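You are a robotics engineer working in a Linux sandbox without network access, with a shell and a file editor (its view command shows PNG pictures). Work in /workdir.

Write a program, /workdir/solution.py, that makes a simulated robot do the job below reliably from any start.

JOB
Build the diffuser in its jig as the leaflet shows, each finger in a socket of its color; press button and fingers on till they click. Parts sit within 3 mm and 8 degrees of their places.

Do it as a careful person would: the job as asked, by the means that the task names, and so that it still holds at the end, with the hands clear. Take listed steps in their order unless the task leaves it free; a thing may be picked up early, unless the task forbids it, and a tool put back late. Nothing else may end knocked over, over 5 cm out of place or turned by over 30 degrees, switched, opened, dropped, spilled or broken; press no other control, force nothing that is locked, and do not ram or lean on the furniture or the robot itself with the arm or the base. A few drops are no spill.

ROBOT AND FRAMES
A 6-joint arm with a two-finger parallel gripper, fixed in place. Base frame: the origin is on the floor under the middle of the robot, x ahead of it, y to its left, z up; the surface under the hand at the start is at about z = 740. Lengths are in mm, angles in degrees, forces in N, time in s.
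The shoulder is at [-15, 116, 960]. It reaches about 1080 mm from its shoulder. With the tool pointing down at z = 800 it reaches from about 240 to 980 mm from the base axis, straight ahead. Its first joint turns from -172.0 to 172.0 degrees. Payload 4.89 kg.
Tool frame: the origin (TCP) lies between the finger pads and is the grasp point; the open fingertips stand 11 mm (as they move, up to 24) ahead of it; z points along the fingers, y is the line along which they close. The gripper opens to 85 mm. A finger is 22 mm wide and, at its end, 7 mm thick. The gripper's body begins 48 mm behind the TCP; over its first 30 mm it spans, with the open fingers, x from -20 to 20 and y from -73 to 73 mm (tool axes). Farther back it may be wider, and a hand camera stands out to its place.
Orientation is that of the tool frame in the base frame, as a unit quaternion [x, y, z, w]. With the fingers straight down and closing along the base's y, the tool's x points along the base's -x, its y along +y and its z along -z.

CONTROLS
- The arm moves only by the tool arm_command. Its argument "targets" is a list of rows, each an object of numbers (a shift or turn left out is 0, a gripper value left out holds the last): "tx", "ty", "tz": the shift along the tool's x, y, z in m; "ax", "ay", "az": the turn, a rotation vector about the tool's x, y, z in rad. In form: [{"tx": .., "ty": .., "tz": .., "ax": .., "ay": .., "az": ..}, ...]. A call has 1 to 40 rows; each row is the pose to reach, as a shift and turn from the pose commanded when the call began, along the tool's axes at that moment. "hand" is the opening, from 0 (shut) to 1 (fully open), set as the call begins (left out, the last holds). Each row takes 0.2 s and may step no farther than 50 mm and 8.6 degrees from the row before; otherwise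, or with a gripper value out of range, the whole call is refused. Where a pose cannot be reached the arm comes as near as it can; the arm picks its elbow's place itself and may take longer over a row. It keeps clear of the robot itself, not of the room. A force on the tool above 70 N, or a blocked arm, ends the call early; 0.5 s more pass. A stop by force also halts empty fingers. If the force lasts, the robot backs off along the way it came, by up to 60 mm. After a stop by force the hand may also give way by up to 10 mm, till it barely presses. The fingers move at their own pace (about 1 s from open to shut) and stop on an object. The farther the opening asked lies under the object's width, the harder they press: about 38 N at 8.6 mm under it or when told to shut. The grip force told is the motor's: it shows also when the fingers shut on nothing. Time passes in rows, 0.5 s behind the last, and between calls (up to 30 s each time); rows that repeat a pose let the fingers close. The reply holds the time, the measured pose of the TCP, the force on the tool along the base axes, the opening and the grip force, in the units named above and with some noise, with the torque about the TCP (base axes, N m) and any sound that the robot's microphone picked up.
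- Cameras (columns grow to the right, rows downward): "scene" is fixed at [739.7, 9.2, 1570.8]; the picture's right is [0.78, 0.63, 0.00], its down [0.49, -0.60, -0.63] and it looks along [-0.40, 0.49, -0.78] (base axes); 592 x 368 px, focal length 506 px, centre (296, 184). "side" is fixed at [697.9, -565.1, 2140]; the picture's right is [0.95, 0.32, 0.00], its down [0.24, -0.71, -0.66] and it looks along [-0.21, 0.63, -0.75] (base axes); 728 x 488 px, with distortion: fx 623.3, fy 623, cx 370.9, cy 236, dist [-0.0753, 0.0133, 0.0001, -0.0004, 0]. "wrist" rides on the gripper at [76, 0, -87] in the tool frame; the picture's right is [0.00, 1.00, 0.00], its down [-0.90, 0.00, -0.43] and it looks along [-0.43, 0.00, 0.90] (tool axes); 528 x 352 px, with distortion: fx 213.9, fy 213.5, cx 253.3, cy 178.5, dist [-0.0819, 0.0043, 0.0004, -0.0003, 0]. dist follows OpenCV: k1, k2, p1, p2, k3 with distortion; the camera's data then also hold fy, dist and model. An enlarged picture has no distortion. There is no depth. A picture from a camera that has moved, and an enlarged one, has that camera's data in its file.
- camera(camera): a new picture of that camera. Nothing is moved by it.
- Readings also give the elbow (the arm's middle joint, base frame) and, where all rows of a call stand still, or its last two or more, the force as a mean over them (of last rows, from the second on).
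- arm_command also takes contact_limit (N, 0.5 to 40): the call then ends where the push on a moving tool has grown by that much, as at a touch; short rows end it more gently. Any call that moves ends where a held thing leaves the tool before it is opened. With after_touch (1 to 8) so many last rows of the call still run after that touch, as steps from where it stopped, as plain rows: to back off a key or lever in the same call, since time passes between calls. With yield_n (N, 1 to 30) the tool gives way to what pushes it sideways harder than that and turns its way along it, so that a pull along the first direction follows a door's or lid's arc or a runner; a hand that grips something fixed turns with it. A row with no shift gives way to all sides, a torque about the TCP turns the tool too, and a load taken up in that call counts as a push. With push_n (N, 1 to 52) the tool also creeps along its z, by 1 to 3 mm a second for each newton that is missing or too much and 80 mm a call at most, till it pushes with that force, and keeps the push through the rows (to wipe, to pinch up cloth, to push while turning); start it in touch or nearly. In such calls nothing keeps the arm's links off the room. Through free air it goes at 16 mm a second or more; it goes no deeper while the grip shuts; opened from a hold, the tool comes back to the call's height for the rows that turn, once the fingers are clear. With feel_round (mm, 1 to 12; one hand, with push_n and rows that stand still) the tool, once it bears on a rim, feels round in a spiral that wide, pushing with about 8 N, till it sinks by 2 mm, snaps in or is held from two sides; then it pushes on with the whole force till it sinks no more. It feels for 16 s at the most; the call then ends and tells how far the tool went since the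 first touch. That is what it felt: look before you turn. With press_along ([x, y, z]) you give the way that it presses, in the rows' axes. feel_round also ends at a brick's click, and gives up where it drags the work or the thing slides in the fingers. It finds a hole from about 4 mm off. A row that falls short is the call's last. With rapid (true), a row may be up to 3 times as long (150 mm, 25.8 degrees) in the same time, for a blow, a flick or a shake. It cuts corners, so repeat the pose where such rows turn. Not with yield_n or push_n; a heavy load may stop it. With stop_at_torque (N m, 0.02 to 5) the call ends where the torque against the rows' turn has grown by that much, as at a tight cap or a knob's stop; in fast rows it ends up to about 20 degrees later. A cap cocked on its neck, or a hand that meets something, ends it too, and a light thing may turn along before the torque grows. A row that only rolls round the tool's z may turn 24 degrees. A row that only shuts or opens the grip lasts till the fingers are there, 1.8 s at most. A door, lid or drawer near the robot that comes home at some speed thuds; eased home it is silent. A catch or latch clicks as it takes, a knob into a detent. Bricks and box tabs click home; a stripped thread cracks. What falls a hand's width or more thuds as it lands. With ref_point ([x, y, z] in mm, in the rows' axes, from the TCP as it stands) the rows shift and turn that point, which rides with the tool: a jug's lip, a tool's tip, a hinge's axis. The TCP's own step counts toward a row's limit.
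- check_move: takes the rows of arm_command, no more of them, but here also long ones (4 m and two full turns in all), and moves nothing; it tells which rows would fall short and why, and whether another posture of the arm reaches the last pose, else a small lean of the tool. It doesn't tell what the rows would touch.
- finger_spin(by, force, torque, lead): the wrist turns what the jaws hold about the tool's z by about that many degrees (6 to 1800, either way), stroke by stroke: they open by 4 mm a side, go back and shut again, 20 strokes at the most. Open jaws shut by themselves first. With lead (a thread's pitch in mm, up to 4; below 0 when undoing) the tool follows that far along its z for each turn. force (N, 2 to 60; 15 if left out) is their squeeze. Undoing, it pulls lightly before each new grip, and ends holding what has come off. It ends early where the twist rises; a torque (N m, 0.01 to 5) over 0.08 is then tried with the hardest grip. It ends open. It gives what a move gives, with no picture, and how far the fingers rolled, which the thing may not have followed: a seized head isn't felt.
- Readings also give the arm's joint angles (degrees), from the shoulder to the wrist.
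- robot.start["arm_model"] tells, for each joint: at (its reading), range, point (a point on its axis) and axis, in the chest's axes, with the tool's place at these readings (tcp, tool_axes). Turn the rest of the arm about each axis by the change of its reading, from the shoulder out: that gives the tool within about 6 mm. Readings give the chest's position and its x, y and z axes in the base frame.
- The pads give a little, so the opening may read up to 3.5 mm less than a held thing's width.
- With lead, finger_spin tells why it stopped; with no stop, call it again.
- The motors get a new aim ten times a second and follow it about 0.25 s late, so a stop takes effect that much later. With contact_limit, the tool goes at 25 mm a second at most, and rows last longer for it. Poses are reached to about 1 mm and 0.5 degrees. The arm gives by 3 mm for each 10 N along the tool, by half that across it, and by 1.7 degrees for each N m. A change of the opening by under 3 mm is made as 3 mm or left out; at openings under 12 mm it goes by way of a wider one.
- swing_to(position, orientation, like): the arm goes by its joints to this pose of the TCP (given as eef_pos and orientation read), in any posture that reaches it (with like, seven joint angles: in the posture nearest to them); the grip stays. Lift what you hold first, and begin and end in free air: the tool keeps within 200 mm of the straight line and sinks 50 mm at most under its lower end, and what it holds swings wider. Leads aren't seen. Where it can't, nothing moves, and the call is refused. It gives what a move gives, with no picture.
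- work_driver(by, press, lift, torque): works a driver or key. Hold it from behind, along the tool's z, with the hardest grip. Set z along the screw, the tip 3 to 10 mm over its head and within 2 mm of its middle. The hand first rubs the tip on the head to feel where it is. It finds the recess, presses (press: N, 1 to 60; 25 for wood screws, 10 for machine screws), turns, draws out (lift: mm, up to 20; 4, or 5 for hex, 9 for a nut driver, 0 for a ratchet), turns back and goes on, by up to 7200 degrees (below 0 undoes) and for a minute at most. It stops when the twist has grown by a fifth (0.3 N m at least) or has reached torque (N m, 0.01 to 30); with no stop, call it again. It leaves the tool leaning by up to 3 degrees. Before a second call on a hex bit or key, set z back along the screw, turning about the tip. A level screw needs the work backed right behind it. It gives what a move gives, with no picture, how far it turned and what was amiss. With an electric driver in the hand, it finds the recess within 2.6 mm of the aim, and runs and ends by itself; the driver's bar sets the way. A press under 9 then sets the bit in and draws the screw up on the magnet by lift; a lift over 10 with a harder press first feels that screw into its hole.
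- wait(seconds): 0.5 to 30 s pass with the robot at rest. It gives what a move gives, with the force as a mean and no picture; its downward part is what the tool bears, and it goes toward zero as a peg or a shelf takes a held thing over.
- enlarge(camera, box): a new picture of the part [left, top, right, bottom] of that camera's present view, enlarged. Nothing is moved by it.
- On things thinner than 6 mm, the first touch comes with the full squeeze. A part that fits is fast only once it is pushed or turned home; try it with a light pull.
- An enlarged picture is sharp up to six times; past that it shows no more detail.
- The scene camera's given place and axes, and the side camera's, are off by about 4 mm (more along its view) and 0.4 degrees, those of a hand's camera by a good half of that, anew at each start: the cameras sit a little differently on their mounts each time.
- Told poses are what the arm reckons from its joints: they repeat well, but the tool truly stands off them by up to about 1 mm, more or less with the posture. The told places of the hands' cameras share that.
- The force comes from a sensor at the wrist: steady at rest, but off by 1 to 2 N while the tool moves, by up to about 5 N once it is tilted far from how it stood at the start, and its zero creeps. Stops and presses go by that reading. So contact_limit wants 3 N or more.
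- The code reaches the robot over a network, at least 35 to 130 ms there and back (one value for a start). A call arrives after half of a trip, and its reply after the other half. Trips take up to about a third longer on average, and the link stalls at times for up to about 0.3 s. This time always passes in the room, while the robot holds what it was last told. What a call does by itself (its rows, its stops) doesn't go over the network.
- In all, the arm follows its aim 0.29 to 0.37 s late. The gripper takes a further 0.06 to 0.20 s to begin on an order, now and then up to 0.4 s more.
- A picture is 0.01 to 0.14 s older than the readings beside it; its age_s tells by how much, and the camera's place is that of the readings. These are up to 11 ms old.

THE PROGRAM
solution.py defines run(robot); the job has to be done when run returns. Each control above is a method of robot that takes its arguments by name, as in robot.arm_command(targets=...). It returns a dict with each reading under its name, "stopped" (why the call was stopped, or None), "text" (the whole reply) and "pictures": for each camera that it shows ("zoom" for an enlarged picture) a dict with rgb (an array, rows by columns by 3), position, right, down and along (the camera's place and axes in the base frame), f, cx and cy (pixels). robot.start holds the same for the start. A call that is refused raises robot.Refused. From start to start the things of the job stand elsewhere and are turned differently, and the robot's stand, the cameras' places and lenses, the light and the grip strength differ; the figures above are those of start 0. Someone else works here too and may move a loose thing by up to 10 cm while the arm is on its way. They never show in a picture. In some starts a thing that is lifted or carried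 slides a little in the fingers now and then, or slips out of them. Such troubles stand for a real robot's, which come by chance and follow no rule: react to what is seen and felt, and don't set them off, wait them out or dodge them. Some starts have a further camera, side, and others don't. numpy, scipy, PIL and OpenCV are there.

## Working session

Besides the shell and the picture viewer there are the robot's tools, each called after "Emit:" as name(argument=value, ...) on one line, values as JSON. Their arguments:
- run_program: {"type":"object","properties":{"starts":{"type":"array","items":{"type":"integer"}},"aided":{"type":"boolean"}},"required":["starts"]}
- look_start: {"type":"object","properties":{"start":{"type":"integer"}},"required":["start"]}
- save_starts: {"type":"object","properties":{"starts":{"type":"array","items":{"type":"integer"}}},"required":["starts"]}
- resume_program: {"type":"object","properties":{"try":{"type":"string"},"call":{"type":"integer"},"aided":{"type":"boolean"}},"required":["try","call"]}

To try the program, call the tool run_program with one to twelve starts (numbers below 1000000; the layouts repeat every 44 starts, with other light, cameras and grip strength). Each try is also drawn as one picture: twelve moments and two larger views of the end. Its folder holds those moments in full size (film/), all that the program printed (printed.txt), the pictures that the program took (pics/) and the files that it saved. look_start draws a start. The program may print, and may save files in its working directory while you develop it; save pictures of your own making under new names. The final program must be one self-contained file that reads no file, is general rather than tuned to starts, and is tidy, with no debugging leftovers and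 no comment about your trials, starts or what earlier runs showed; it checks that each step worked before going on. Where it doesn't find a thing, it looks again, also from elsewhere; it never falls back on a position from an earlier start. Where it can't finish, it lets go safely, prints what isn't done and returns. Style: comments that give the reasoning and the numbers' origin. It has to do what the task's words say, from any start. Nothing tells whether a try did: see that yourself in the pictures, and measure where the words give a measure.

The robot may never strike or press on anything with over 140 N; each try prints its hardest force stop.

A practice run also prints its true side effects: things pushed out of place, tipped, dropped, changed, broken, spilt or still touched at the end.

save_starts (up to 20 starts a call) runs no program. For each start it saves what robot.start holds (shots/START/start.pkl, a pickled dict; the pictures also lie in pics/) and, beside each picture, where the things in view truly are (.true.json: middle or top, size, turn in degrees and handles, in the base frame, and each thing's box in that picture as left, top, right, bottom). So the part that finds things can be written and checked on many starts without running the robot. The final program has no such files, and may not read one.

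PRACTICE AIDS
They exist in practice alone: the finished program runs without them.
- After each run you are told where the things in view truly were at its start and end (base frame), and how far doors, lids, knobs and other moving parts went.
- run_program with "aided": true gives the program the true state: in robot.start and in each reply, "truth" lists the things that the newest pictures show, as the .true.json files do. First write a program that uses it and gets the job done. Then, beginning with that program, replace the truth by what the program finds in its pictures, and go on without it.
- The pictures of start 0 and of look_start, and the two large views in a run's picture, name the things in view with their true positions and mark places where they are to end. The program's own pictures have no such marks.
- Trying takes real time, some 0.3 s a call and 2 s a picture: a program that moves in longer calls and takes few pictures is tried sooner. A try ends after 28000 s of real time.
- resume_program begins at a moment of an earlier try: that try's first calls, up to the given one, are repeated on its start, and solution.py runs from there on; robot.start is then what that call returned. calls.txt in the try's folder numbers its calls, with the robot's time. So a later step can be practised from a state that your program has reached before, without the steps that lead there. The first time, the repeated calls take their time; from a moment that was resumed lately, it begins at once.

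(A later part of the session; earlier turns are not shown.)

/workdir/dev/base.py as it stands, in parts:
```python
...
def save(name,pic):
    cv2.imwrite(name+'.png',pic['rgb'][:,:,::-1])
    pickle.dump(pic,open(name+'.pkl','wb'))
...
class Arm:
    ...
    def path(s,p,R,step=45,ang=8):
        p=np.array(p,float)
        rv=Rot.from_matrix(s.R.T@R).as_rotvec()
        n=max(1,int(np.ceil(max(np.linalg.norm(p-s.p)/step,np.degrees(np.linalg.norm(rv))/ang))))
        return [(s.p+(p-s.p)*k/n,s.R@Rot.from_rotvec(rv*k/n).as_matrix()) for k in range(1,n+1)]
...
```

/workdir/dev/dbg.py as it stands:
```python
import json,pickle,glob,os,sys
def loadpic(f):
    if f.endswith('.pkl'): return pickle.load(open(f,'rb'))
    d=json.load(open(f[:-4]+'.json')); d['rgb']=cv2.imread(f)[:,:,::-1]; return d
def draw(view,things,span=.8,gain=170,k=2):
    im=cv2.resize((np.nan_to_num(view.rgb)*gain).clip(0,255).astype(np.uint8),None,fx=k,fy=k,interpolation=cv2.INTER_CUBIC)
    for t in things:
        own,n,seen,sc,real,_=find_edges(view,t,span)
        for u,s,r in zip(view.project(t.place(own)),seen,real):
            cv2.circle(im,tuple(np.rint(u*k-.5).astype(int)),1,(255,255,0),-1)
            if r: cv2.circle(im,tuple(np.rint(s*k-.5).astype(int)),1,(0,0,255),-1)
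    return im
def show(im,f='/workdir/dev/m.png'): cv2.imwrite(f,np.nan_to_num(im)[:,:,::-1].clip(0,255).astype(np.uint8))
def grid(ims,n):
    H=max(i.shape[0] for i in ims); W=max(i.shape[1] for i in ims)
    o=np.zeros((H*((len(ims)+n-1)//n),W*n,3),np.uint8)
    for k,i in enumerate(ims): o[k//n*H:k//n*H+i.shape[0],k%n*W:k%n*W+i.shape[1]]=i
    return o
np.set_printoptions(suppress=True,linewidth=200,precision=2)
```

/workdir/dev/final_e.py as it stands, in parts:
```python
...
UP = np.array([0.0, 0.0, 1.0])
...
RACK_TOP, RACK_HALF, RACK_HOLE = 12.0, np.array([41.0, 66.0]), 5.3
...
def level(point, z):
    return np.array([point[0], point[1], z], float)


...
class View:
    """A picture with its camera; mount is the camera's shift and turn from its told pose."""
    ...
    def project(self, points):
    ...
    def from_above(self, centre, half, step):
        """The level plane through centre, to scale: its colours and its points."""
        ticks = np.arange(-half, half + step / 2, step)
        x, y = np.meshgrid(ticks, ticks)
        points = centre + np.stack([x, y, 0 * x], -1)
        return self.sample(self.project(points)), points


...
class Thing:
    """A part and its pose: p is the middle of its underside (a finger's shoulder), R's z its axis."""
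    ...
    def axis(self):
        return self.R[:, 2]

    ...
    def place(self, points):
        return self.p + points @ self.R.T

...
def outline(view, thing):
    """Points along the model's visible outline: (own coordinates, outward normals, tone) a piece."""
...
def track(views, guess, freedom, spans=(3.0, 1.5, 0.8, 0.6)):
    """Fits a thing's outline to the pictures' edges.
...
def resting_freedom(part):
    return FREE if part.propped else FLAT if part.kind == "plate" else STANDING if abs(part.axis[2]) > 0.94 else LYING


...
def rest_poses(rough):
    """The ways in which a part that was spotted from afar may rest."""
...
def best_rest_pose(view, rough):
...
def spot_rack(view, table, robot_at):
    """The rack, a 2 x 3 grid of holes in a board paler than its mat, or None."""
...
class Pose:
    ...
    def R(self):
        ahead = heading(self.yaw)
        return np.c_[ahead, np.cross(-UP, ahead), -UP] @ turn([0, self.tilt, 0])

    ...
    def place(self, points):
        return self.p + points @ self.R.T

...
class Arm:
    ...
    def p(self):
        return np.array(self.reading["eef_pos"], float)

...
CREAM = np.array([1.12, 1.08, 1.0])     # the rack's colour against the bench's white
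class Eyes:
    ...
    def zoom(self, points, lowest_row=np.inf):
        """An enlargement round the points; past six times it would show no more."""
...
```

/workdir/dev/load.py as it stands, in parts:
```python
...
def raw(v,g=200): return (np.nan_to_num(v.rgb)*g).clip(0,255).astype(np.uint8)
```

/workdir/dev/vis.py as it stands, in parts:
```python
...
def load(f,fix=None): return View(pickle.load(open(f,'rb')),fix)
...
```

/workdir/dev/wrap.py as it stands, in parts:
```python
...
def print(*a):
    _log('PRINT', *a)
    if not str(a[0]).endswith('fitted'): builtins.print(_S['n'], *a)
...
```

```bash
cd /workdir/dev; cat src/70_worker.py
```

```text
# ------------------------------------------------ moving, looking, handling

# How far a held part's pose may have changed, along and about its own axes. The pads fix y.
# It slides downward between them, which in a hand that swings may be along x as well.
HELD_UPRIGHT, HELD_LEANING = (0.5, 0.3, 4, 0.3, 3, 0.1), (2.5, 0.3, 3, 0.3, 4, 0.1)
HELD_PLATE = (1.5, 1.5, 3, 4, 4, 4)
# Places in the station's frame from which the bench is searched: all round the jig; then
# in between and farther out, under the bowl between the jig's legs, and on the bowl.
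SURVEY = [(0, 115, 0), (150, 50, 0), (150, -190, 0), (-110, -190, 0), (-130, 50, 0)]
NOOKS = [(0, -300, 0), (0, -110, 0), (-170, -60, 0), (-80, 120, 0), (80, 120, 0), (280, -40, 0), (280, -280, 0),
         (140, -350, 0), (-190, -330, 0), (-380, -300, 0), (290, 100, 0),
         (50, -50, 0), (50, 50, 0), (-50, 50, 0), (-50, -50, 0), (0, 0, FACE_HOME)]


class Worker:
    """The basic skills. Each raises Setback where it did not work."""

    def __init__(self, robot):
        self.robot = robot
        self.arm = Arm(robot)
        self.eyes = Eyes(robot, self.arm)
        self.bench = self.planner = None
        self.held = None        # the part in the hand, in tool coordinates
        self.grip = None        # how it was taken
        self.lost_at = None     # where to look first for a part that went astray

    # -- moving

    def travel(self, goal):
        if goal is None:
            raise Setback("no pose with enough room")
        self.arm.ease()
        corners = self.planner.route(self.arm.pose, goal, self.arm.opening, self.held)
        if corners is None:
            raise Setback("no clear way there")
        poses, last = [], self.arm.pose
        for corner in corners:
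            if norm(corner.p - last.p) + abs(corner.yaw - last.yaw) + abs(corner.tilt - last.tilt) > 0.5:
                # The arm lags by 0.3 s, so it waits at each corner rather than cut it.
                poses += last.line_to(corner, 35 if self.held else 45) + [corner] * 2
                last = corner
        arrived = self.arm.send(poses + [goal])
        self.check_grip()
        if not arrived:
            raise Setback("the arm did not get where it was sent")

    def check_grip(self):
        if self.held and self.arm.width < self.arm.opening - 4:
            lost, self.held = self.held.carried_by(self.arm.tool), None
            self.lost_at = level(lost.p, self.bench.floor_at(lost.p))
            self.arm.set_hand(self.arm.opening)     # until it opens, the robot stops every move
            self.arm.slide(self.arm.pose.p + HOVER * UP)
            raise Setback(f"the {NAMES[lost.kind]} slipped out of the hand")

    # -- looking

    def find_station(self):
        """Finds the rack in the first pictures, or else by a look round from above."""
        views = [View(self.robot.start["pictures"][name], white=self.eyes.white)
                 for name in ("wrist", "scene", "side") if name in self.robot.start["pictures"]]
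        for view in itertools.chain(views, self.look_round()):
            rack = spot_rack(view, NOMINAL_TABLE, self.arm.linkage.base)
            if rack and self.calibrate(rack):
                return
        raise GiveUp("the station was not found")

    def look_round(self):
        base = self.arm.linkage.base
        first = bearing(self.arm.p - base)
        self.arm.slide(level(self.arm.p, NOMINAL_TABLE + 340), 45)
        for turned in (0, 25, 50, 25, 0, -25, -50):
            point = level(base + 560 * heading(first + turned), NOMINAL_TABLE + 340)
            goal = Pose(point, self.arm.linkage.homeward(point))
            self.arm.send(self.arm.pose.line_to(goal) + [goal] * 2)
            yield self.eyes.whole()

    def calibrate(self, rack):
        """Looks at the rack from three sides, near and far, and aslant for the depth."""
        self.bench = Bench(rack)
        self.planner = Planner(self.arm.linkage, self.bench)
        home, sightings = self.arm.linkage.homeward(rack.p), []
        for turned, tilt, distance in ((0, 0, 300), (90, 0, 300), (90, 0, 185), (90, -25, 220),
                                       (0, -30, 220), (0, 0, 190), (-90, 0, 185), (-90, 0, 300)):
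            pose = self.planner.gaze(rack.p + RACK_TOP * UP, distance, home + turned, tilt)
            if not self.planner.route(self.arm.pose, pose, self.arm.opening):
                continue
            self.travel(pose)
            view = self.eyes.patch(rack.p + RACK_TOP * UP, 80 if sightings else 125)
            if not sightings:
                rack = spot_rack(view, rack.p[2], self.arm.linkage.base)
                if rack is None:
                    return False
                self.eyes.balance(view, rack)
            sightings.append((view, self.eyes.sight_holes(view, rack)))
        if sum(len(sighted) >= 3 for _, sighted in sightings) < 5:
            return False
        rack, miss = self.eyes.calibrate(sightings, rack)
        self.bench = self.planner.bench = Bench(rack)
        return miss < 0.6

    def look_at(self, target, distance, radius, yaw=None, **wishes):
        yaw = self.arm.pose.yaw if yaw is None else yaw
        self.travel(self.planner.lookout(target, distance, radius, self.arm.opening, yaw, self.held, **wishes))

    def find_leaflet(self):
        behind = self.bench.station.place(np.array([0.0, LEAFLET_FOOT, 0.0]))
        self.look_at(behind, 340, 20, self.arm.linkage.homeward(behind))
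        self.bench.find_leaflet(self.eyes.patch(self.bench.station.place(np.array([0.0, 185.0, 0.0])), 165))

    def look_into_bowl(self, yaw=None):
        """Brings what is known of the jig up to date. Gives the picture."""
        bench, kind = self.bench, self.bench.next_kind()
        self.look_at(bench.bowl.p + RIM_TOP * UP, 190, 50, yaw)
        view = self.eyes.close_up(Thing("plate", bench.bowl.p + RIM_TOP * UP, np.eye(3)))
        bench.update_jig(view)
        if kind in ON_POST and not bench.known(kind):
            bench.add(bench.spot_on_post(view, kind))
        return view

    def scan(self, centre, radius):
        """Brings the list of loose parts up to date round a point."""
        self.bench.update(self.eyes.patch(centre, radius), centre, 1.3 * radius)

    def survey(self, place):
        """A wide look round a place. One that cannot be got at is left to the looks beside it."""
        with contextlib.suppress(Setback):
            if self.bench.on_jig(place):
                self.look_into_bowl()
            else:
                self.look_at(place, 340, 20, self.arm.linkage.homeward(place))
                self.scan(place, 210)

    def search(self, kind):
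        """Looks from place to place till all parts of a kind are accounted for."""
        bench, near, self.lost_at = self.bench, self.lost_at, None
        places = list(bench.station.place(np.array(SURVEY + NOOKS)))
        if near is not None:
            places = sorted([near] + places, key=lambda place: norm((place - near)[:2]))
        for place in places:
            self.survey(place)
            if len(bench.known(kind)) >= bench.missing(kind):
                return
        if not bench.known(kind):
            raise Setback(f"no {NAMES[kind]} was found")

    def locate(self, kind, effort=lambda part: 0):
        """A fresh, exact pose of a loose part; someone may have moved it since it was last seen."""
        bench = self.bench
        for _ in range(6):
            if self.lost_at is not None or not bench.known(kind):
                self.search(kind)
            rough = min(bench.known(kind), key=effort)
            target = rough.middle
            if rough.propped:
                self.look_at(target, 250, 10, facing=rough.axis * (1 if rough.lean < 135 else -1))
                self.scan(target, 130)
            elif bench.on_jig(target):
                self.look_into_bowl()
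            else:
                self.look_at(level(target, bench.table), 250, 50 if kind == "plate" else 24)
                self.scan(level(target, bench.table), 130)
            part = min(bench.known(kind), key=lambda part: norm(part.middle - target), default=None)
            exact = part and norm((part.middle - target)[:2]) < 25 and self.measure(part)
            if exact:
                return exact
        raise Setback(f"no {NAMES[kind]} was recognised from close by")

    def measure(self, part):
        """The exact pose of a loose part that is before the camera, or None if it is no such part."""
        bench, view = self.bench, self.eyes.close_up(part, 12)
        exact, enough = best_rest_pose(view, part), 0.6
        if part.kind in FINGERS and (exact.match < 0.85 or not bench.rests_plainly(exact)):
            exact = self.study(part, view, exact)
            enough = 0.3 if bench.socket_under(exact) else 0.5      # its own socket's ring takes half its outline
        elif part.kind == "plate" and exact.p[2] > bench.table + 9:
            # Its underside has the same rings, but no hub.
            if track([view], replace(exact, kind="hub"), ON_POST["button"]).match < 0.4:
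                exact = replace(exact.moved(np.array([0, 0, PLATE_FACE, 180, 0, 0])), match=exact.match)
        bench.loose.remove(part)
        if exact.match < enough:
            bench.mirages.append(part)
            return None
        bench.loose.append(exact)
        return exact

    def study(self, rough, view, plain):
        """A finger's pose from two sides, for one that may lean on something; plain is the one view's answer."""
        self.look_at(rough.middle, 200, 15, other_eye=view.p)
        others = [solid_points(part) for part in self.bench.known(rough.kind) if part is not rough]
        views = [picture.without(others + self.bench.colours_on_jig([rough.kind]), 1.5)
                 for picture in (view, self.eyes.close_up(rough, 20))]
        plain = track(views, plain, resting_freedom(plain))
        free = [track(views, guess, FREE) for guess in [plain] + fingers_from_silhouettes(views, rough)]
        # A freer fit always matches a little better.
        return max([plain] + free, key=lambda fit: fit.match + 0.1 * (fit is plain))

    def has_moved(self, part):
        """A last look before a grip. Where the jig hides or props the part, the touch has to tell."""
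        if part.propped or self.bench.hidden_share(self.arm.tool.place(CAMERA_AT), solid_points(part)) > 0.4:
            return False
        there = track([self.eyes.close_up(part)], part, resting_freedom(part), (2.0, 1.0, 0.8))
        # Seen aslant, a finger with one end on a sheet of card seems up to 4 mm off.
        return there.match < 0.35 or norm(there.middle - part.middle) > 4.5

    def see_in_hand(self):
        """Measures how the part sits in the fingers now."""
        tool = self.arm.tool
        expected = self.held.carried_by(tool)
        view = self.eyes.close_up(expected)
        swung = abs(self.arm.pose.tilt - self.grip.pose.tilt) > 20
        freedom = HELD_PLATE if expected.kind == "plate" else HELD_LEANING if swung else HELD_UPRIGHT
        near, far = (track([view], expected, freedom, spans) for spans in ((1.5, 0.8, 0.6), (6, 3, 1.5, 0.8, 0.6)))
        seen = far if far.match > near.match + 0.1 else near
        if seen.match < 0.3:        # one that has slid up behind the pads keeps the fingers as far apart as before
            raise Setback(f"the {NAMES[expected.kind]} is not seen between the pads")
        # A small change is as likely the picture's error as a real one.
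        if seen.match > 0.5 and (norm(seen.p - expected.p) > 1.0 or angle_between(seen.axis, expected.axis) > 3):
            self.held = seen.seen_from(tool)

    # -- handling

    def take(self, part):
        """True if the part is now in the hand and fit to go on; False if more room had to be made first."""
        first = self.planner.first_to_move(part)
        target = part if first is part else self.locate(first.kind, lambda other: norm(other.middle - first.middle))
        grip = self.planner.choose_grip(target)
        if grip is None:
            self.planner.tried.clear()
            raise Setback(f"there is no room to take the {NAMES[target.kind]}")
        self.planner.tried.append(grip.pose)
        self.arm.set_hand(grip.opening)
        self.travel(grip.hover)
        if grip.stroke is not None:
            self.roll(grip)
        else:
            self.pick(target, grip)
            if grip.shifting or target is not part:
                self.set_aside()
        return self.held is not None

    def roll(self, touch):
        """Bears on a lying finger and draws the hand across it. 1.5 mm past the touch is about 5 N more."""
        arm = self.arm
        if arm.feel(touch.pose.p - 4 * UP, TOUCH, 2) and arm.p[2] < touch.pose.p[2] + 3:
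            arm.slide(arm.pose.p - 1.5 * UP)
            arm.slide(arm.pose.p + touch.stroke, 3)
        arm.slide(level(arm.pose.p, touch.hover.p[2]), 4)

    def pick(self, part, grip):
        arm = self.arm
        if self.has_moved(part):
            raise Setback(f"the {NAMES[part.kind]} is no longer where it was")
        # The pads may come down on a sheet of card beside the part; they still reach under its middle then.
        if arm.feel(grip.pose.p, TOUCH) and arm.p[2] > grip.pose.p[2] + 3.5:
            arm.slide(grip.hover.p)
            raise Setback(f"the hand touched something on its way to the {NAMES[part.kind]}")
        arm.centre_on(grip.pose.p)
        arm.set_hand(0)
        if not any(-4 < arm.width - width < 2.5 for width in grip.widths):      # on nothing, or wedged askew
            arm.set_hand(grip.opening)
            arm.slide(grip.hover.p)
            raise Setback(f"the fingers did not close on the {NAMES[part.kind]}")
        self.bench.loose.remove(part)
        self.planner.tried.clear()
        self.held, self.grip = between_pads(part.seen_from(arm.tool), arm.width), grip
        arm.slide(grip.hover.p, 8)
        self.check_grip()

    def let_go(self, shift):
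        """Opens just enough to come free, and draws straight back."""
        self.held = None
        self.arm.set_hand(self.arm.opening + RELEASE)
        self.arm.slide(self.arm.pose.p + shift)

    def lay_down(self, hover, pose, part, way_out):
        """Lets go only once the held part bears on something. part is how it will then rest."""
        self.travel(hover)
        self.arm.feel(pose.p - 6 * UP, TOUCH - 1, 3)
        self.check_grip()
        self.bench.loose.append(part)
        self.let_go(way_out)

    def set_aside(self):
        """Puts the held part down in the open; one that will not stand, so that it can be upended."""
        planner, table, tilt = self.planner, self.bench.table, self.grip.pose.tilt + self.grip.swing
        hanging = self.held.carried_by(Pose(np.zeros(3), 0.0, tilt))
        height = max(-solid_points(hanging)[:, 2].min(), tip_drop(14, tilt))
        lies = not hanging.upright and hanging.kind != "plate"

        def laid(pose):
            part = self.held.carried_by(pose)
            if lies and part.kind in FINGERS:
                return lying_finger(part.kind, part.p, bearing(part.axis), table)
            if part.kind == "plate":
                return Thing(part.kind, level(part.p, table), np.eye(3))
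            return replace(part, p=part.p + (table - solid_points(part)[:, 2].min()) * UP)

        def way_out(pose):
            """The plate may lean on the fingers, so they go out from under it."""
            return -60 * pose.R[:, 2] if hanging.kind == "plate" else 45 * UP

        def margin(pose, needed):
            room = min(planner.working_margin(at, self.arm.opening + RELEASE, needed)
                       for at in (pose, pose.shifted(way_out(pose))))
            if not lies or room < needed:
                return room
            again = planner.upending_grips(laid(pose))[0]       # it may roll a little, so this is given 6 mm to spare
            return min(room, planner.working_margin(again.pose, again.opening, needed + 6) - 6)

        poses = (planner.pose(level(spot, table + height), self.arm.pose.yaw + turned, tilt)
                 for spot in planner.free_spots(self.held) for turned in sorted(range(-180, 180, 20), key=abs))
        # With its top toward the robot it is easiest to upend.
        pose = planner.choose((pose for pose in poses if not lies
                               or abs(wrap(bearing(laid(pose).axis) - self.arm.linkage.homeward(pose.p))) < 50), margin)
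        if pose and planner.route(self.arm.pose, pose.shifted(22 * UP), self.arm.opening, self.held):
            return self.lay_down(pose.shifted(22 * UP), pose, laid(pose), way_out(pose))
        # The place that it was taken from is still free; the next try has to grip it another way.
        grip = self.grip
        planner.tried.append(grip.pose)
        self.lay_down(grip.hover, grip.pose, self.held.carried_by(grip.pose), grip.hover.p - grip.pose.p)
```

```bash
cd /workdir/dev; cat src/80_job.py; cat load.py mk.sh
```

```text
# ------------------------------------------------------------------ the job

PRESS = 26.0        # N; button and fingers click home at under 20
# Where to try next if a part meets the rim of its hole, in the hand's axes: along the pads
# first, since they fix the other direction. The chamfers take in 1.5 mm to each side.
NUDGES = [(0, 0), (2, 0), (-2, 0), (0, 2), (0, -2), (4, 0), (-4, 0)]
# A peg that stops this far under the rim is in its hole; the chamfer alone gives 1.5 mm.
PEG_IN = 2.8


class Job(Worker):
    """The leaflet's steps."""

    def build(self):
        self.persist(self.find_station)
        self.persist(self.find_leaflet)
        for place in self.bench.station.place(np.array(SURVEY)):
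            self.survey(place)
        self.persist(self.look_into_bowl)
        while kind := self.bench.next_kind():
            self.persist(self.fit_finger if kind in FINGERS else self.fit_on_post, kind)
            print(f"{NAMES[kind]} fitted")
        self.persist(self.inspect)

    def persist(self, step, *arguments):
        """Tries a step till it works; each try begins with an empty hand."""
        for _ in range(10):
            try:
                self.put_back()
                return step(*arguments)
            except Setback as setback:
                print(f"trying again: {setback}")
                if self.bench:
                    self.bench.mirages.clear()      # what was passed over gets a second look
        raise GiveUp("a step failed ten times")

    def put_back(self):
        """Frees the hand: a finger that was taken upright goes into the rack, all else on the bench."""
        if self.held and self.held.kind in FINGERS and not self.grip.shifting and abs(upright_tilt(self.held)) < 20:
            with contextlib.suppress(Setback):
                self.stand_in_rack()
        if self.held:
            self.set_aside()

    def withdraw(self):
        front = self.bench.station.place(np.array([0.0, -230.0, 280.0]))
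        self.travel(self.planner.pose(front, self.arm.pose.yaw))

    def undone(self):
        """The names of the parts that are not fitted."""
        return [NAMES[kind] for kind in ORDER for _ in range(self.bench.missing(kind) if self.bench else 1)]

    # -- mating

    def mate(self, point, yaws, entry, depth, aside=None):
        """Lowers the held part, upright, toward point till it is so deep in its mate.

        yaws gives the hand's possible headings. The rim is met entry mm over point. A part
        may have slid in the pads unseen, so after a miss the height of the rim is felt on
        the bare top, aside from the hole.
        """
        def plan():
            poses = (self.planner.holding(self.held, point, yaw, upright_tilt(self.held)) for yaw in yaws())
            pose = self.planner.choose(poses, lambda pose, needed: self.planner.working_margin(
                pose.shifted(PEG * UP), self.arm.opening + RELEASE, needed, self.bench.bowl if entry > 30 else None))
            if pose is None:
                raise Setback(f"there is no room to fit the {NAMES[self.held.kind]}")
            return pose

        # From 30 mm up the camera sees a finger clear of its socket's ring, which has the same colour.
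        self.travel(plan().shifted((entry + 30) * UP))
        self.see_in_hand()
        pose = plan()
        if self.held.carried_by(pose).lean > 5:
            raise Setback(f"the {NAMES[self.held.kind]} has turned in the fingers")
        shifts = [along * heading(pose.yaw) + across * heading(pose.yaw + 90) for along, across in NUDGES]
        if aside is not None:
            shifts[1:1] = [aside, shifts[0]]
        rim = pose.p[2] + entry
        clear = rim + PEG
        for shift in shifts:
            stop = self.touch_down(pose.shifted(shift), clear)
            if shift is aside:
                rim = stop
            elif stop < rim - depth:
                return
            clear = max(rim, stop) + PEG + 3        # the peg may have been all the way in
            self.arm.slide(level(self.arm.pose.p, clear))
        self.arm.slide(self.arm.pose.p + HOVER * UP)
        raise Setback(f"the {NAMES[self.held.kind]} did not go in")

    def touch_down(self, aim, height):
        """From a height over aim down to a light touch. Gives the height of the stop."""
        arm, ready = self.arm, aim.at(level(aim.p, height))
        arm.send(arm.pose.line_to(ready, 8) + [ready] * 2)
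        arm.centre_on(aim.p)
        self.check_grip()
        arm.feel(level(arm.pose.p, aim.p[2] - 10), TOUCH, 2)
        self.check_grip()
        return arm.p[2]

    def press(self):
        """Presses on in steps of about 5 N till it clicks, and takes the load off again."""
        arm, start = self.arm, self.arm.pose.p
        for depth in np.arange(2.5, 23, 2.5):
            if arm.clicked or arm.force[2] > PRESS:
                break
            arm.slide(start - depth * UP, 1.3)
            self.check_grip()
        arm.slide(level(start, arm.p[2]), 3)

    def press_home(self, home):
        """Presses on a part's top with the shut fingertips, where the pads' friction was not enough."""
        arm, top = self.arm, home.place((SOLIDS[home.kind][-1][1] + tip_lead(0)) * UP)
        arm.set_hand(0)
        yaws = self.yaws_near_home(bearing(home.p - self.bench.bowl.p) + np.arange(0, 360, 90))
        self.bench.loose = [part for part in self.bench.loose if norm(part.p - home.p) > 10]
        pose = self.planner.choose((self.planner.pose(top, yaw) for yaw in yaws),
                                   lambda pose, needed: self.planner.working_margin(pose, 0, needed))
        self.travel(pose and pose.shifted(30 * UP))
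        arm.clicked = False
        if abs(self.touch_down(pose, top[2] + HOVER) - top[2]) < 5:
            self.press()
        is_down = abs(arm.p[2] - top[2]) < 3.5
        arm.slide(arm.pose.p + 30 * UP)
        if not (arm.clicked or is_down):
            raise Setback(f"the {NAMES[home.kind]} does not click home")

    def true_up(self):
        """Turns the plate back to its heading by the finger that has just clicked in.

        The bowl turns easily in the jig, so every finger can leave it a degree or two off.
        """
        arm, centre = self.arm, self.bench.fitted("plate")[0].p
        spoke = self.held.carried_by(arm.tool).p - centre
        error = np.clip(wrap(bearing(spoke) - bearing(self.bench.home("plate").R[:, 0]), 60), -12, 12)
        if abs(error) > 1.5:
            goal = Pose(centre + turn(-error * UP) @ (arm.pose.p - centre), arm.pose.yaw - error, arm.pose.tilt)
            arm.send(arm.pose.line_to(goal, 1) + [goal] * 2)

    def yaws_near_home(self, angles):
        home = self.arm.linkage.homeward(self.bench.bowl.p)
        return sorted(angles, key=lambda angle: abs(wrap(angle - home)))

    # -- checking

    def confirm(self, home):
        """Counts a part as fitted only once it is seen at its place."""
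        self.bench.built.append(home)       # the hand has to keep off it already
        try:
            view = self.look_into_bowl()
            if home.kind in FINGERS:
                there = socket_filled(view, self.bench.built[-1])
            else:
                seen = track([view], home, ON_POST[home.kind])
                there = seen.match > 0.4 and sits_at(seen, home)
            if not there:
                raise Setback(f"the {NAMES[home.kind]} is not at its place")
        except Setback:
            self.lost_at = self.bench.built.pop().p
            raise

    def inspect(self):
        view, bench = self.look_into_bowl(), self.bench
        whole = all(socket_filled(view, bench.socket(index)) for index in range(6))
        if not (whole and sits_at(bench.fitted("plate")[0], bench.home("plate"))):
            raise GiveUp("the finished diffuser does not look like the leaflet's")

    # -- the steps

    def fit_on_post(self, kind):
        """Baffle, plate and button are all taken by the hub and lowered over the post."""
        part, arm = self.locate(kind), self.arm
        home, entry = self.bench.home(kind), POST_TOP - SEAT[kind]

        def yaws():
            if kind != "plate":
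                return self.yaws_near_home(arm.linkage.homeward(home.p) + np.arange(0, 360, 30))
            first = arm.pose.yaw + bearing(home.R[:, 0]) - bearing(self.held.carried_by(arm.pose).R[:, 0])
            return self.yaws_near_home(first + np.arange(0, 360, 120))

        arm.clicked = False
        if sits_at(part, home):
            self.bench.loose.remove(part)
        else:
            if not self.take(part):
                raise Setback(f"the {NAMES[kind]} first had to be freed or turned over")
            self.mate(home.p, yaws, entry, max(entry - 10, 4))
            if kind == "button":
                self.press()
            self.let_go((entry + 20) * UP)
        self.lost_at = home.p
        if kind == "button" and not arm.clicked:
            self.press_home(home)
        self.lost_at = None
        self.confirm(home)

    def fit_finger(self, colour):
        """Takes a finger through as many stages as it needs: into the open, the rack, a socket."""
        def effort(finger):
            """One that is on the plate or the rack is in the others' way."""
            grip = self.planner.choose_grip(finger)
            return grip is None, -self.bench.floor_at(finger.middle), bool(grip and grip.shifting)

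        for _ in range(8):
            finger = self.locate(colour, effort)
            if socket := self.bench.socket_under(finger):
                self.press_home(socket)
                return self.confirm(socket)
            if self.take(finger):
                if abs(upright_tilt(self.held)) <= 3:
                    return self.plug_in()
                self.stand_in_rack()
        raise Setback("the finger would not stand in the rack")

    def stand_in_rack(self):
        """A leaning pad's corner meets the rack first; the finger drops the last 3 mm by itself."""
        bench, planner, colour, tilt = self.bench, self.planner, self.held.kind, upright_tilt(self.held)
        holes = [hole for hole in bench.holes
                 if all(distance_to(part, hole) > 30 for part in bench.loose if part.middle[2] > hole[2])]
        options = ((hole, self.arm.pose.yaw + turned)
                   for turned in sorted(range(-180, 180, 15), key=abs) for hole in holes)
        best = planner.choose(options, lambda option, needed: planner.working_margin(
            planner.holding(self.held, option[0] + 14 * UP, option[1], tilt), self.arm.opening + RELEASE, needed),
            SCANT + 6, AMPLE + 6)
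        if best is None:
            raise Setback("there is no room at the rack")
        hole, yaw = best
        inward = level(bench.rack.p - hole, 0)
        self.mate(hole, lambda: [yaw], PEG, PEG_IN, 14 * inward / norm(inward))
        bench.loose.append(Thing(colour, hole, np.eye(3)))
        self.let_go(45 * UP)

    def plug_in(self):
        """The pads close along the circle of sockets, where they pass between the neighbours."""
        bench, arm, colour = self.bench, self.arm, self.held.kind

        def next_socket():
            """Where something lies on the plate, the socket farthest from it."""
            socket = max(bench.open_sockets(colour),
                         key=lambda socket: min([50] + [distance_to(part, socket.p) for part in bench.loose]))
            outward = bearing(socket.p - bench.bowl.p)
            return socket, outward, self.yaws_near_home([outward, outward + 180])

        self.look_into_bowl(self.planner.pose(bench.bowl.p, next_socket()[2][0]).yaw)
        socket, outward, yaws = next_socket()
        arm.clicked = False
        self.mate(socket.p, lambda: yaws, PEG, PEG_IN, 10 * heading(outward))
        self.press()
        if arm.clicked:
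            self.true_up()
        self.let_go(45 * UP)
        self.lost_at = socket.p
        if not arm.clicked:
            self.press_home(socket)
        self.lost_at = None
        self.confirm(socket)


def run(robot):
    job = Job(robot)
    try:
        job.build()
    except Exception as reason:     # whatever it was, the hand still has to be freed and withdrawn
        print(f"Stopped: {reason}. Not fitted: {', '.join(job.undone()) or 'nothing'}.")
    try:
        if job.bench:
            job.persist(job.withdraw)
    except (GiveUp, robot.Refused) as reason:
        print(f"Could not withdraw: {reason}.")
import glob
for _f in sorted(glob.glob('/workdir/dev/src/*.py'))+['/workdir/dev/dbg.py']: exec(compile(open(_f).read(),_f,'exec'))
import time
def truth_of(i):
    th={}
    for f in glob.glob(f'/workdir/shots/{i}/pics/*.true.json'):
        for t in json.load(open(f))['things']: th[(t['name'],tuple(t['centre']))]=t
    return list(th.values())
KIND={v:k for k,v in NAMES.items()}; KIND['center button']='button'
def true_thing(t):
    k=KIND[t['name']]; c=np.array(t['centre'],float)
    if k in FINGERS:
        mid=(FINGER_TOP[k]-8)/2
        if t['tilt']<30: return Thing(k,c-mid*UP,np.eye(3))
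        a=t['yaw']+TIPOFF; return lying_finger(k,c-mid*heading(a),a,740.)
    return Thing(k,level(c,740),turn((t['yaw']+30)*UP))
TIPOFF=0
def bowl_of(th):
    for n,o in (('diffuser bowl',[0,0,0]),('lamp lens',[277,-97,0]),('red gift box lid flap',[6,333,0])):
        for t in th:
            if t['name']==n: return level(np.array(t['centre'])+o,740)
def scene(i,rng=None):
    s=pickle.load(open(f'/workdir/shots/{i}/start.pkl','rb')); th=truth_of(i); B=bowl_of(th)
    if B is None: B=level({4:(526,626),8:(526,555),9:(456,696),13:(562,590),16:(491,590)}[i],740)
    R=turn(-45*UP); b=Bench(Thing('rack',B-R@JIG_FROM_RACK,R))
    for t in th:
        if t['name'] in KIND:
            t=dict(t)
            if rng is not None: t['yaw']=rng.uniform(0,360)
            b.loose.append(true_thing(t))
    return s,b,Planner(Linkage(s),b)
def build(b,n):
    b.built=[Thing(k,b.bowl.p+SEAT[k]*UP,turn(225*UP)) for k in ('baffle','plate','button')]
    b.built+=[Thing(socket_colour(k),b.built[1].place(socket_offset(k)+8*UP),np.eye(3)) for k in (0,2,4,1,3,5)[:n]]
def pic(run,n):
    d=pickle.load(open(glob.glob(f'/workdir/runs/{run:03d}_start*/p{n:03d}.pkl')[0] if isinstance(run,int) else f'/workdir/runs/{run}/p{n:03d}.pkl','rb')); d['rgb']=cv2.imdecode(d['rgb'],1)
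    v=View(d,d['mount'],d['white']); v.tool=Thing('tool',*d['tool']); v.width=d['width']; v.truth=d['truth']; return v
def state(run,n=None):
    fs=sorted(glob.glob(f'/workdir/runs/{run}/s[0-9]*.pkl')); f=fs[-1] if n is None else [f for f in fs if int(f[-7:-4])<=n][-1]
    d=pickle.load(open(f,'rb')); b=Bench(Thing('rack',*d['rack'])); b.loose=[Thing(*x) for x in d['loose']]; b.built=[Thing(*x) for x in d.get('built',[])]; b.foot=d.get('foot',b.foot); b.bowl.p=d.get('bowl',b.bowl.p); return b
def ortho(v,b,us,vs,h=0,step=1.):
    u,w=np.meshgrid(np.arange(*us,step),np.arange(vs[1],vs[0],-step)); P=b.station.place(np.stack([u,w,0*u+h],-1))
    return (np.nan_to_num(v.sample(v.project(P)))*200).clip(0,255).astype(np.uint8)
def raw(v,g=200): return (np.nan_to_num(v.rgb)*g).clip(0,255).astype(np.uint8)
#!/bin/sh
cd /workdir/dev; cat src/*.py $1 > ../solution.py; cd /tmp; python3 -m pyflakes /workdir/solution.py 2>/dev/null | head; python3 -c "exec(open('/workdir/solution.py').read())"; date
```

```bash
cd /workdir/runs/057_start3052; ls | head; ls pics | wc -l; cat pics/109_zoom.json | head -40; cat printed.txt | head -50; cat /workdir/dev/src/40_bench.py
```

```text
calls.txt
film
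film.png
pics
printed.txt
solution.py
410
{"position": [322.4, 632.2, 986.2], "right": [-0.7727, 0.6348, -0.0016], "down": [0.5718, 0.6971, 0.4325], "along": [0.2757, 0.3333, -0.9016], "f": 1242.5, "cx": 277.3, "cy": 549.4, "age_s": 0.044}air baffle fitted
face plate fitted
trying again: the centre button slipped out of the hand
trying again: no centre button was found
trying again: no centre button was found
trying again: no centre button was found
trying again: the centre button first had to be freed or turned over
trying again: the centre button first had to be freed or turned over
centre button fitted
long finger fitted
long finger fitted
long finger fitted
short finger fitted
short finger fitted
short finger fitted


# --------------------------------------------------------------- the bench

# The station's frame lies under the jig: x to the right, y away from the robot.
JIG_FROM_RACK = np.array([-150.0, 50.0, 0.0])
LEGS, LEG_TOP = np.array([59 * heading(angle) for angle in (0, 90, 180, 270)]), 74.0
# What the hand keeps off, as corners of boxes: the rack, the neighbours' work (hair rollers
# and their taller heater on the left, a folding brush on the right), and the jig's legs.
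BRUSH = np.array([(315, -70, -99), (425, 5, 24)])
KEEP_OFF = [((109, -116, -99), (191, 16, RACK_TOP)), ((-900, -165, -99), (-243, 200, 68)),
            ((-900, -165, -99), (-415, 200, 140)), BRUSH,
            *((leg - (7, 7, 99), leg + (7, 7, LEG_TOP)) for leg in LEGS)]
# The leaflets stand behind the mat and lean back by 35 degrees. Until the foot of the
# diffuser's has been seen, and for the neighbours', the mat's edge plus 25 mm stands for it.
LEAFLET_FOOT, LEAFLET_LEAN, LEAFLET_TOP, LEAFLET_HALF = 149.0, np.radians(35), 275.0, 185.0
# Where parts are sought: from the bench's edge to the leaflets, but not on the rollers' mat.
PARTS_RIGHT, PARTS_FRONT, ROLLER_MAT_CORNER = 420.0, -430.0, (-240.0, -170.0)
TALLEST = 140.0


def sits_at(part, home, slack=1.0):
    """The task's measure, 3 mm and 8 degrees. The plate repeats every 120 degrees; all else is round.

    A picture from above tells height only by size, to about 3 mm, so that is allowed for.
    """
    turned = wrap(bearing(part.R[:, 0]) - bearing(home.R[:, 0]), 120) * (part.kind == "plate")
    return (norm((part.p - home.p) * [1, 1, 0.5]) < 3 * slack
            and max(angle_between(part.axis, home.axis), abs(turned)) < 8 * slack)


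class Bench:
    """What stands where, and how much room that leaves."""

    def __init__(self, rack):
        self.rack = rack
        self.table = float(rack.p[2])
        self.station = Thing("station", rack.place(JIG_FROM_RACK), rack.R)
        self.bowl = Thing("bowl", self.station.p, rack.R)
        self.loose, self.built = [], []
        self.mirages = []                   # things that looked like parts only from afar
        self.foot = (0.0, LEAFLET_FOOT)     # the leaflet's foot, as slope and offset of a line

    @property
    def holes(self):
        return self.rack.place(RACK_HOLES)

    def fitted(self, kind):
        return [part for part in self.built if part.kind == kind]

    def known(self, kind):
        return [part for part in self.loose if part.kind == kind]

    def missing(self, kind):
        """How many parts of a kind are still to be fitted."""
        return (3 if kind in FINGERS else 1) - len(self.fitted(kind))

    def next_kind(self):
        return next((kind for kind in ORDER if self.missing(kind)), None)

    def home(self, kind):
        """The place of a part on the post. The leaflet's top view has a pink socket toward the reader."""
        return Thing(kind, self.bowl.p + SEAT[kind] * UP, self.station.R @ turn(-90 * UP))

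    def socket(self, index):
        """The place of a finger that is home."""
        plate = self.fitted("plate")[0]
        return Thing(socket_colour(index), plate.place(socket_offset(index) + PLATE_FACE * UP), plate.R)

    def open_sockets(self, colour):
        sockets = [self.socket(index) for index in range(6) if socket_colour(index) == colour]
        return [socket for socket in sockets if all(norm(finger.p - socket.p) > 15 for finger in self.fitted(colour))]

    def socket_under(self, finger):
        """The open socket that a loose finger stands in, clicked or not; or None."""
        return next((socket for socket in self.open_sockets(finger.kind) if sits_at(finger, socket, 2)), None)

    def on_jig(self, point):
        return norm((point - self.bowl.p)[:2]) < RIM_RADIUS and point[2] > self.table + 35

    def floor_at(self, point):
        """The height of what a thing there rests on: face plate, rack or bench."""
        on_rack = (abs(self.rack.own(point)[:2]) < RACK_HALF).all()
        return self.table + (FACE_HOME if self.on_jig(point) else RACK_TOP * on_rack)

    def rests_plainly(self, finger):
        """Is it all on the bench, or all on the rack? Only then one picture tells its pose."""
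        floors = {self.floor_at(finger.place(height * UP)) for height in (-PEG, FINGER_TOP[finger.kind])}
        return len(floors) == 1 and not self.on_jig(finger.middle)

    def leaflet_foot(self, x):
        foot = np.polyval(self.foot, x)
        return np.where(abs(x) < LEAFLET_HALF, foot, np.clip(foot, LEAFLET_FOOT - 20, LEAFLET_FOOT))

    def room(self, points, ignore=None):
        """The least distance from points to anything but the bench top."""
        own = self.station.own(points)
        slope = (self.leaflet_foot(own[:, 0]) - own[:, 1]) * np.cos(LEAFLET_LEAN) + own[:, 2] * np.sin(LEAFLET_LEAN)
        gaps = [np.maximum(slope, own[:, 2] - LEAFLET_TOP).min()]
        near = own[:, 2] < max(TALLEST + 30, own[:, 2].min() + 30)
        own, points = own[near], points[near]
        gaps += [box_distance(np.maximum(low - own, own - high)).min() for low, high in KEEP_OFF]
        gaps += [distance_to(thing, points).min() for thing in [self.bowl] + self.built + self.loose
                 if thing is not ignore]
        return min(gaps)

    def find_leaflet(self, view):
        """Its foot is the straight line behind the jig where bench or mat give way to cream card."""
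        x, y = np.meshgrid(np.arange(-150.0, 151, 3), np.arange(105.0, 250))
        feet = []
        for slope in np.arange(-0.3, 0.31, 0.01):
            rgb = view.sample(view.project(self.station.place(np.stack([x, y + slope * x, 0 * x], -1))))
            # About 0.017 on the card and 0.004 on the bench. The cold mat and warm parts are cut off.
            warmth = ndimage.correlate1d((rgb[..., 0] - rgb[..., 2]) / (rgb.sum(-1) + 0.1), np.full(5, 0.2), axis=0)
            warmth = np.clip(warmth, 0, 0.025)
            steps = np.nan_to_num(warmth[6:] - warmth[:-6]).mean(1)
            feet.append((steps.max(), slope, y[steps.argmax() + 3, 0]))
        step, slope, offset = max(feet)
        if step > 0.004:
            self.foot = (slope, offset - 3)     # the line is good to about 3 mm

    def behind_jig(self, eye, points):
        """Which points the jig, or what is built on it, hides from an eye. It is taken in slices."""
        slices = [(self.bowl.p, height, radius) for height, radius in
                  ((10, 42), (28, 42), (48, 44), (62, 55), (78, 63), (RIM_TOP, 63))]
        slices += [(leg, height, 9) for leg in self.station.place(LEGS) for height in (12, 30, 48, 66)]
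        slices += [(self.bowl.p, height, 49) for height in (105, 123)] * (len(self.built) > 3)
        start = points @ [1, 1j, 0]
        drift = (eye @ [1, 1j, 0] - start) / (eye[2] - points[..., 2])
        hidden = False
        for centre, height, radius in slices:
            rise = self.table + height - points[..., 2]
            hidden = hidden | (abs(start + drift * rise - centre @ [1, 1j, 0]) < radius) & (rise > 0)
        return hidden

    def hidden_share(self, eye, points):
        return 0.0 if self.on_jig(points.mean(0)) else self.behind_jig(eye, points).mean()

    def in_sight(self, view, points):
        """Which points of the search area a picture shows; the fingertips cut in under its middle."""
        local, own = (points - view.p) @ view.R, self.station.own(points)[..., :2]
        on_brush = ((own > BRUSH[0, :2] - 10) & (own < BRUSH[1, :2] + 10)).all(-1)      # it is teal, too
        # The leaflets show pink and teal pictures from about 20 mm above their foot on.
        x, y = np.moveaxis(own, -1, 0)
        in_area = (((x > ROLLER_MAT_CORNER[0]) | (y < ROLLER_MAT_CORNER[1])) & (x < PARTS_RIGHT)
                   & (y > PARTS_FRONT) & (y < self.leaflet_foot(x) + 14))
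        return (view.shows(points) & (local[..., 1] < TIP_LINE * local[..., 2]) & in_area & ~on_brush
                & ~self.behind_jig(view.p, points))

    def spot(self, view, centre, half):
        """Rough poses of the loose parts in a picture, and of the fingers' colours that are left over."""
        def top_view(height, explained):
            rest = view.without(map(solid_points, explained))
            rgb, points = rest.from_above(level(centre, self.table + height), half, 1.0)
            rgb[~self.in_sight(view, points)] = np.nan
            return rgb, points

        found = spot_standing_fingers(view, self.holes[self.in_sight(view, self.holes)])
        if self.missing("plate"):
            found += spot_propped_plates(view, self.table) or spot_plates(*top_view(FINGER_RADIUS, []), self.table)
        low = top_view(FINGER_RADIUS, found)
        others = [part for colour in FINGERS for part in spot_fingers(*low, colour, self.table)]
        if self.missing("button"):
            others += spot_buttons(*low, self.table)
        if self.missing("baffle"):      # the rack's holes look like its bore
            others += [part for part in spot_baffles(*top_view(25, found), self.table)
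                       if norm((self.holes - part.p)[:, :2]).min() > 12]
        # A loose plate that is only partly in the picture would pass for strays.
        strays = [] if self.missing("plate") else spot_strays(*top_view(FINGER_RADIUS, found + others), self.table, 70)
        for part in others + strays:
            part.p[2] += self.floor_at(part.middle) - self.table
        return found + others, strays

    def update(self, view, centre, half):
        """Replaces what was known of the part of the bench that the picture shows."""
        found, strays = self.spot(view, centre, half)

        def outdated(part):
            points = solid_points(part)
            return (self.in_sight(view, points).all() and (abs(points - centre)[:, :2] < half).all()
                    or any(new.kind == part.kind and distance_to(new, part.middle) < 3 for new in found))

        self.loose = [part for part in self.loose if not outdated(part)]
        self.add(found)
        self.add_strays(strays)

    def add(self, parts):
        for part in parts:
            if all(part.kind != ghost.kind or norm(part.middle - ghost.middle) > 8 for ghost in self.mirages):
                self.loose.append(part)

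    def add_strays(self, strays):
        """Colour close to a known finger is a piece of that finger."""
        for stray in strays:
            if all(distance_to(part, stray.p) > 12 for part in self.known(stray.kind)):
                self.add([stray])

    def colours_on_jig(self, ring_colours=FINGERS):
        """The points of each fitted finger, and of the socket rings."""
        rings = [self.socket(index) for index in range(6 * len(self.fitted("plate")))]
        return ([solid_points(part) for part in self.built if part.kind in FINGERS]
                + [ring.place(lathe([(0, SOCKET_RING)])) for ring in rings if ring.kind in ring_colours])

    def update_jig(self, view):
        """Measures bowl and plate anew, as they are loose in the jig, and notes what lies on the plate."""
        bare = view.without(self.colours_on_jig(()), 0)
        bowl = track([bare], self.bowl, STANDING)
        if bowl.match < 0.4:
            raise Setback("the bowl is not seen upright in its jig")
        self.bowl = Thing("bowl", level(bowl.p, self.table), self.bowl.R)
        self.loose = [part for part in self.loose if not self.on_jig(part.middle)]
        for before in self.fitted("plate"):
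            seen = track([bare], before, (3, 3, 0.5, 0.1, 0.1, 6))
            if seen.match < 0.4:
                raise Setback("the face plate is not seen in the bowl")
            plate = Thing("plate", level(seen.p, before.p[2]), turn(bearing(seen.R[:, 0]) * UP))
            self.built[1:] = [plate] + [part.seen_from(before).carried_by(plate) for part in self.built[2:]]
            self.spot_on_plate(view, plate.place(PLATE_FACE * UP))

    def spot_on_plate(self, view, face):
        def top_view(explained):
            rgb, points = view.without(explained).from_above(face + FINGER_RADIUS * UP, RIM_RADIUS, 1.0)
            rgb[norm((points - face)[..., :2]) > RIM_RADIUS - 2] = np.nan
            return rgb, points

        if self.missing("button"):
            return self.add([part for part in spot_buttons(*top_view([]), face[2]) if norm(part.p - face) > 16])
        # A lying finger fills nine tenths of its stencil; a ring with a finger standing in it, two thirds.
        with_rings = top_view(self.colours_on_jig(()))
        lying = [part for colour in FINGERS for part in spot_fingers(*with_rings, colour, face[2], 0.76)]
        self.add(lying)
        standing = [socket for colour in FINGERS for socket in self.open_sockets(colour) if socket_filled(view, socket)]
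        rest = top_view(self.colours_on_jig() + [solid_points(part) for part in lying])
        self.add_strays(standing + spot_strays(*rest, face[2], 40))

    def spot_on_post(self, view, kind):
        """A part that slipped out of the hand may have come down over the post by itself."""
        guesses = [self.home(kind)]
        if kind == "plate":
            guesses = spot_plates(*view.from_above(guesses[0].place(PLATE_FACE * UP), 75, 1.0), guesses[0].p[2])
        return [part for part in (track([view], guess, ON_POST[kind]) for guess in guesses) if part.match > 0.6]
```

```bash
cd /workdir/dev; cat > t60.py <<'E'
exec(open('load.py').read())
from PIL import Image
run='/workdir/runs/057_start3052/pics/'
def rp(n,white):
    f=glob.glob(run+f'{n:03d}_*.json')[0]; d=json.load(open(f)); d['rgb']=np.array(Image.open(f[:-4]+'png').convert('RGB')); return View(d,white=white)
print(sorted(glob.glob(run+'*.png'))[:6])
w=np.full(3,170.)
import os
first=[int(os.path.basename(f)[:3]) for f in sorted(glob.glob(run+'*zoom.png'))][0]
v=rp(first,w); rack=spot_rack(v,740.,np.array([0,0,0.])); print(rack.p)
w=w*np.nanmedian(v.from_above(rack.p+RACK_TOP*UP,30,2.0)[0],axis=(0,1))/CREAM; print(w)
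ims=[]
for n in (109,293,88,91):
    v=rp(n,w)
    # centre of picture onto z=748
    c=v.size/2; ray=v.R@np.r_[(c-v.centre)/v.focal,1]; P=v.p+ray*(748.7-v.p[2])/ray[2]
    rough=Thing('button',level(P,740),np.eye(3))
    b=best_rest_pose(v,rough); print(n,P.round(1),b.p.round(1),b.axis.round(2),b.match)
    for g in rest_poses(rough):
        f=track([v],g,resting_freedom(g)); print('   ',f.axis.round(2),round(f.match,2),end='')
    print()
    im=raw(v).copy()
    for own,nn,name in outline(v,b):
        for u in v.project(b.place(own)): cv2.circle(im,tuple(np.int32(u)),1,(255,0,0),-1)
    ims.append(im)
Image.fromarray(np.vstack([np.hstack(ims[:2]),np.hstack(ims[2:])])).save('/tmp/a.png')
E
python3 t60.py
```

```text
['/workdir/runs/057_start3052/pics/000_scene.png', '/workdir/runs/057_start3052/pics/000_side.png', '/workdir/runs/057_start3052/pics/000_wrist.png', '/workdir/runs/057_start3052/pics/002_zoom.png', '/workdir/runs/057_start3052/pics/005_zoom.png', '/workdir/runs/057_start3052/pics/007_zoom.png']
[558.45 451.45 740.  ]
[154.58 159.26 149.23]
109 [348.3 659.3 748.7] [352.4 648.3 751. ] [-0.14  0.99  0.  ] 0.24731182795698925
    [0. 0. 1.] 0.15    [1.   0.09 0.  ] 0.22    [0.97 0.23 0.  ] 0.23    [0.73 0.69 0.  ] 0.2    [-0.14  0.99  0.  ] 0.25    [-0.35  0.94  0.  ] 0.24    [-0.98  0.2   0.  ] 0.21    [-1.    0.04 -0.  ] 0.2    [-0.96 -0.27 -0.  ] 0.15    [-0.68 -0.73 -0.  ] 0.24    [-0.62 -0.79 -0.  ] 0.2    [ 0.44 -0.9  -0.  ] 0.15    [ 0.96 -0.29  0.  ] 0.2
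293 [348.2 658.8 748.7] [344.4 658.  757.4] [ 0.  0. -1.] 0.6067415730337079
    [0. 0. 1.] 0.57    [ 0.99 -0.17 -0.  ] 0.19    [0.94 0.34 0.  ] 0.27    [ 0.56  0.83 -0.  ] 0.16    [-0.16  0.99  0.  ] 0.24    [-0.55  0.84 -0.  ] 0.16    [-0.97  0.25  0.  ] 0.19    [-0.98  0.19  0.  ] 0.27    [-0.94 -0.33 -0.  ] 0.21    [-0.32 -0.95 -0.  ] 0.21    [-0.31 -0.95 -0.  ] 0.21    [ 0.78 -0.62 -0.  ] 0.18    [ 0.94 -0.34  0.  ] 0.23
88 [301.2 609.5 748.7] [298.9 609.7 740. ] [-0. -0.  1.] 0.8315789473684211
    [-0. -0.  1.] 0.83    [ 0.96  0.27 -0.  ] 0.35    [ 0.8  0.6 -0. ] 0.37    [ 0.53  0.85 -0.  ] 0.31    [ 0.13  0.99 -0.  ] 0.39    [-0.33  0.94 -0.  ] 0.37    [-0.85  0.52 -0.  ] 0.32    [-0.99 -0.12  0.  ] 0.36    [-0.87 -0.5   0.  ] 0.33    [-0.54 -0.84  0.  ] 0.27    [-0.12 -0.99  0.  ] 0.35    [ 0.32 -0.95  0.  ] 0.35    [ 0.86 -0.51  0.  ] 0.36
91 [302.3 610.3 748.7] [296.4 598.2 751. ] [0.2  0.98 0.  ] 0.5425531914893617
    [-0. -0.  1.] 0.49    [ 0.72  0.69 -0.  ] 0.48    [ 1.    0.06 -0.  ] 0.41    [0.2  0.98 0.  ] 0.54    [0.24 0.97 0.  ] 0.53    [-0.48  0.88 -0.  ] 0.25    [-0.87  0.5   0.  ] 0.33    [-1.  -0.1 -0. ] 0.4    [-0.75 -0.66 -0.  ] 0.24    [-0.33 -0.95 -0.  ] 0.21    [-0.43 -0.9  -0.  ] 0.22    [ 0.5  -0.87  0.  ] 0.22    [ 0.76 -0.65  0.  ] 0.39
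```

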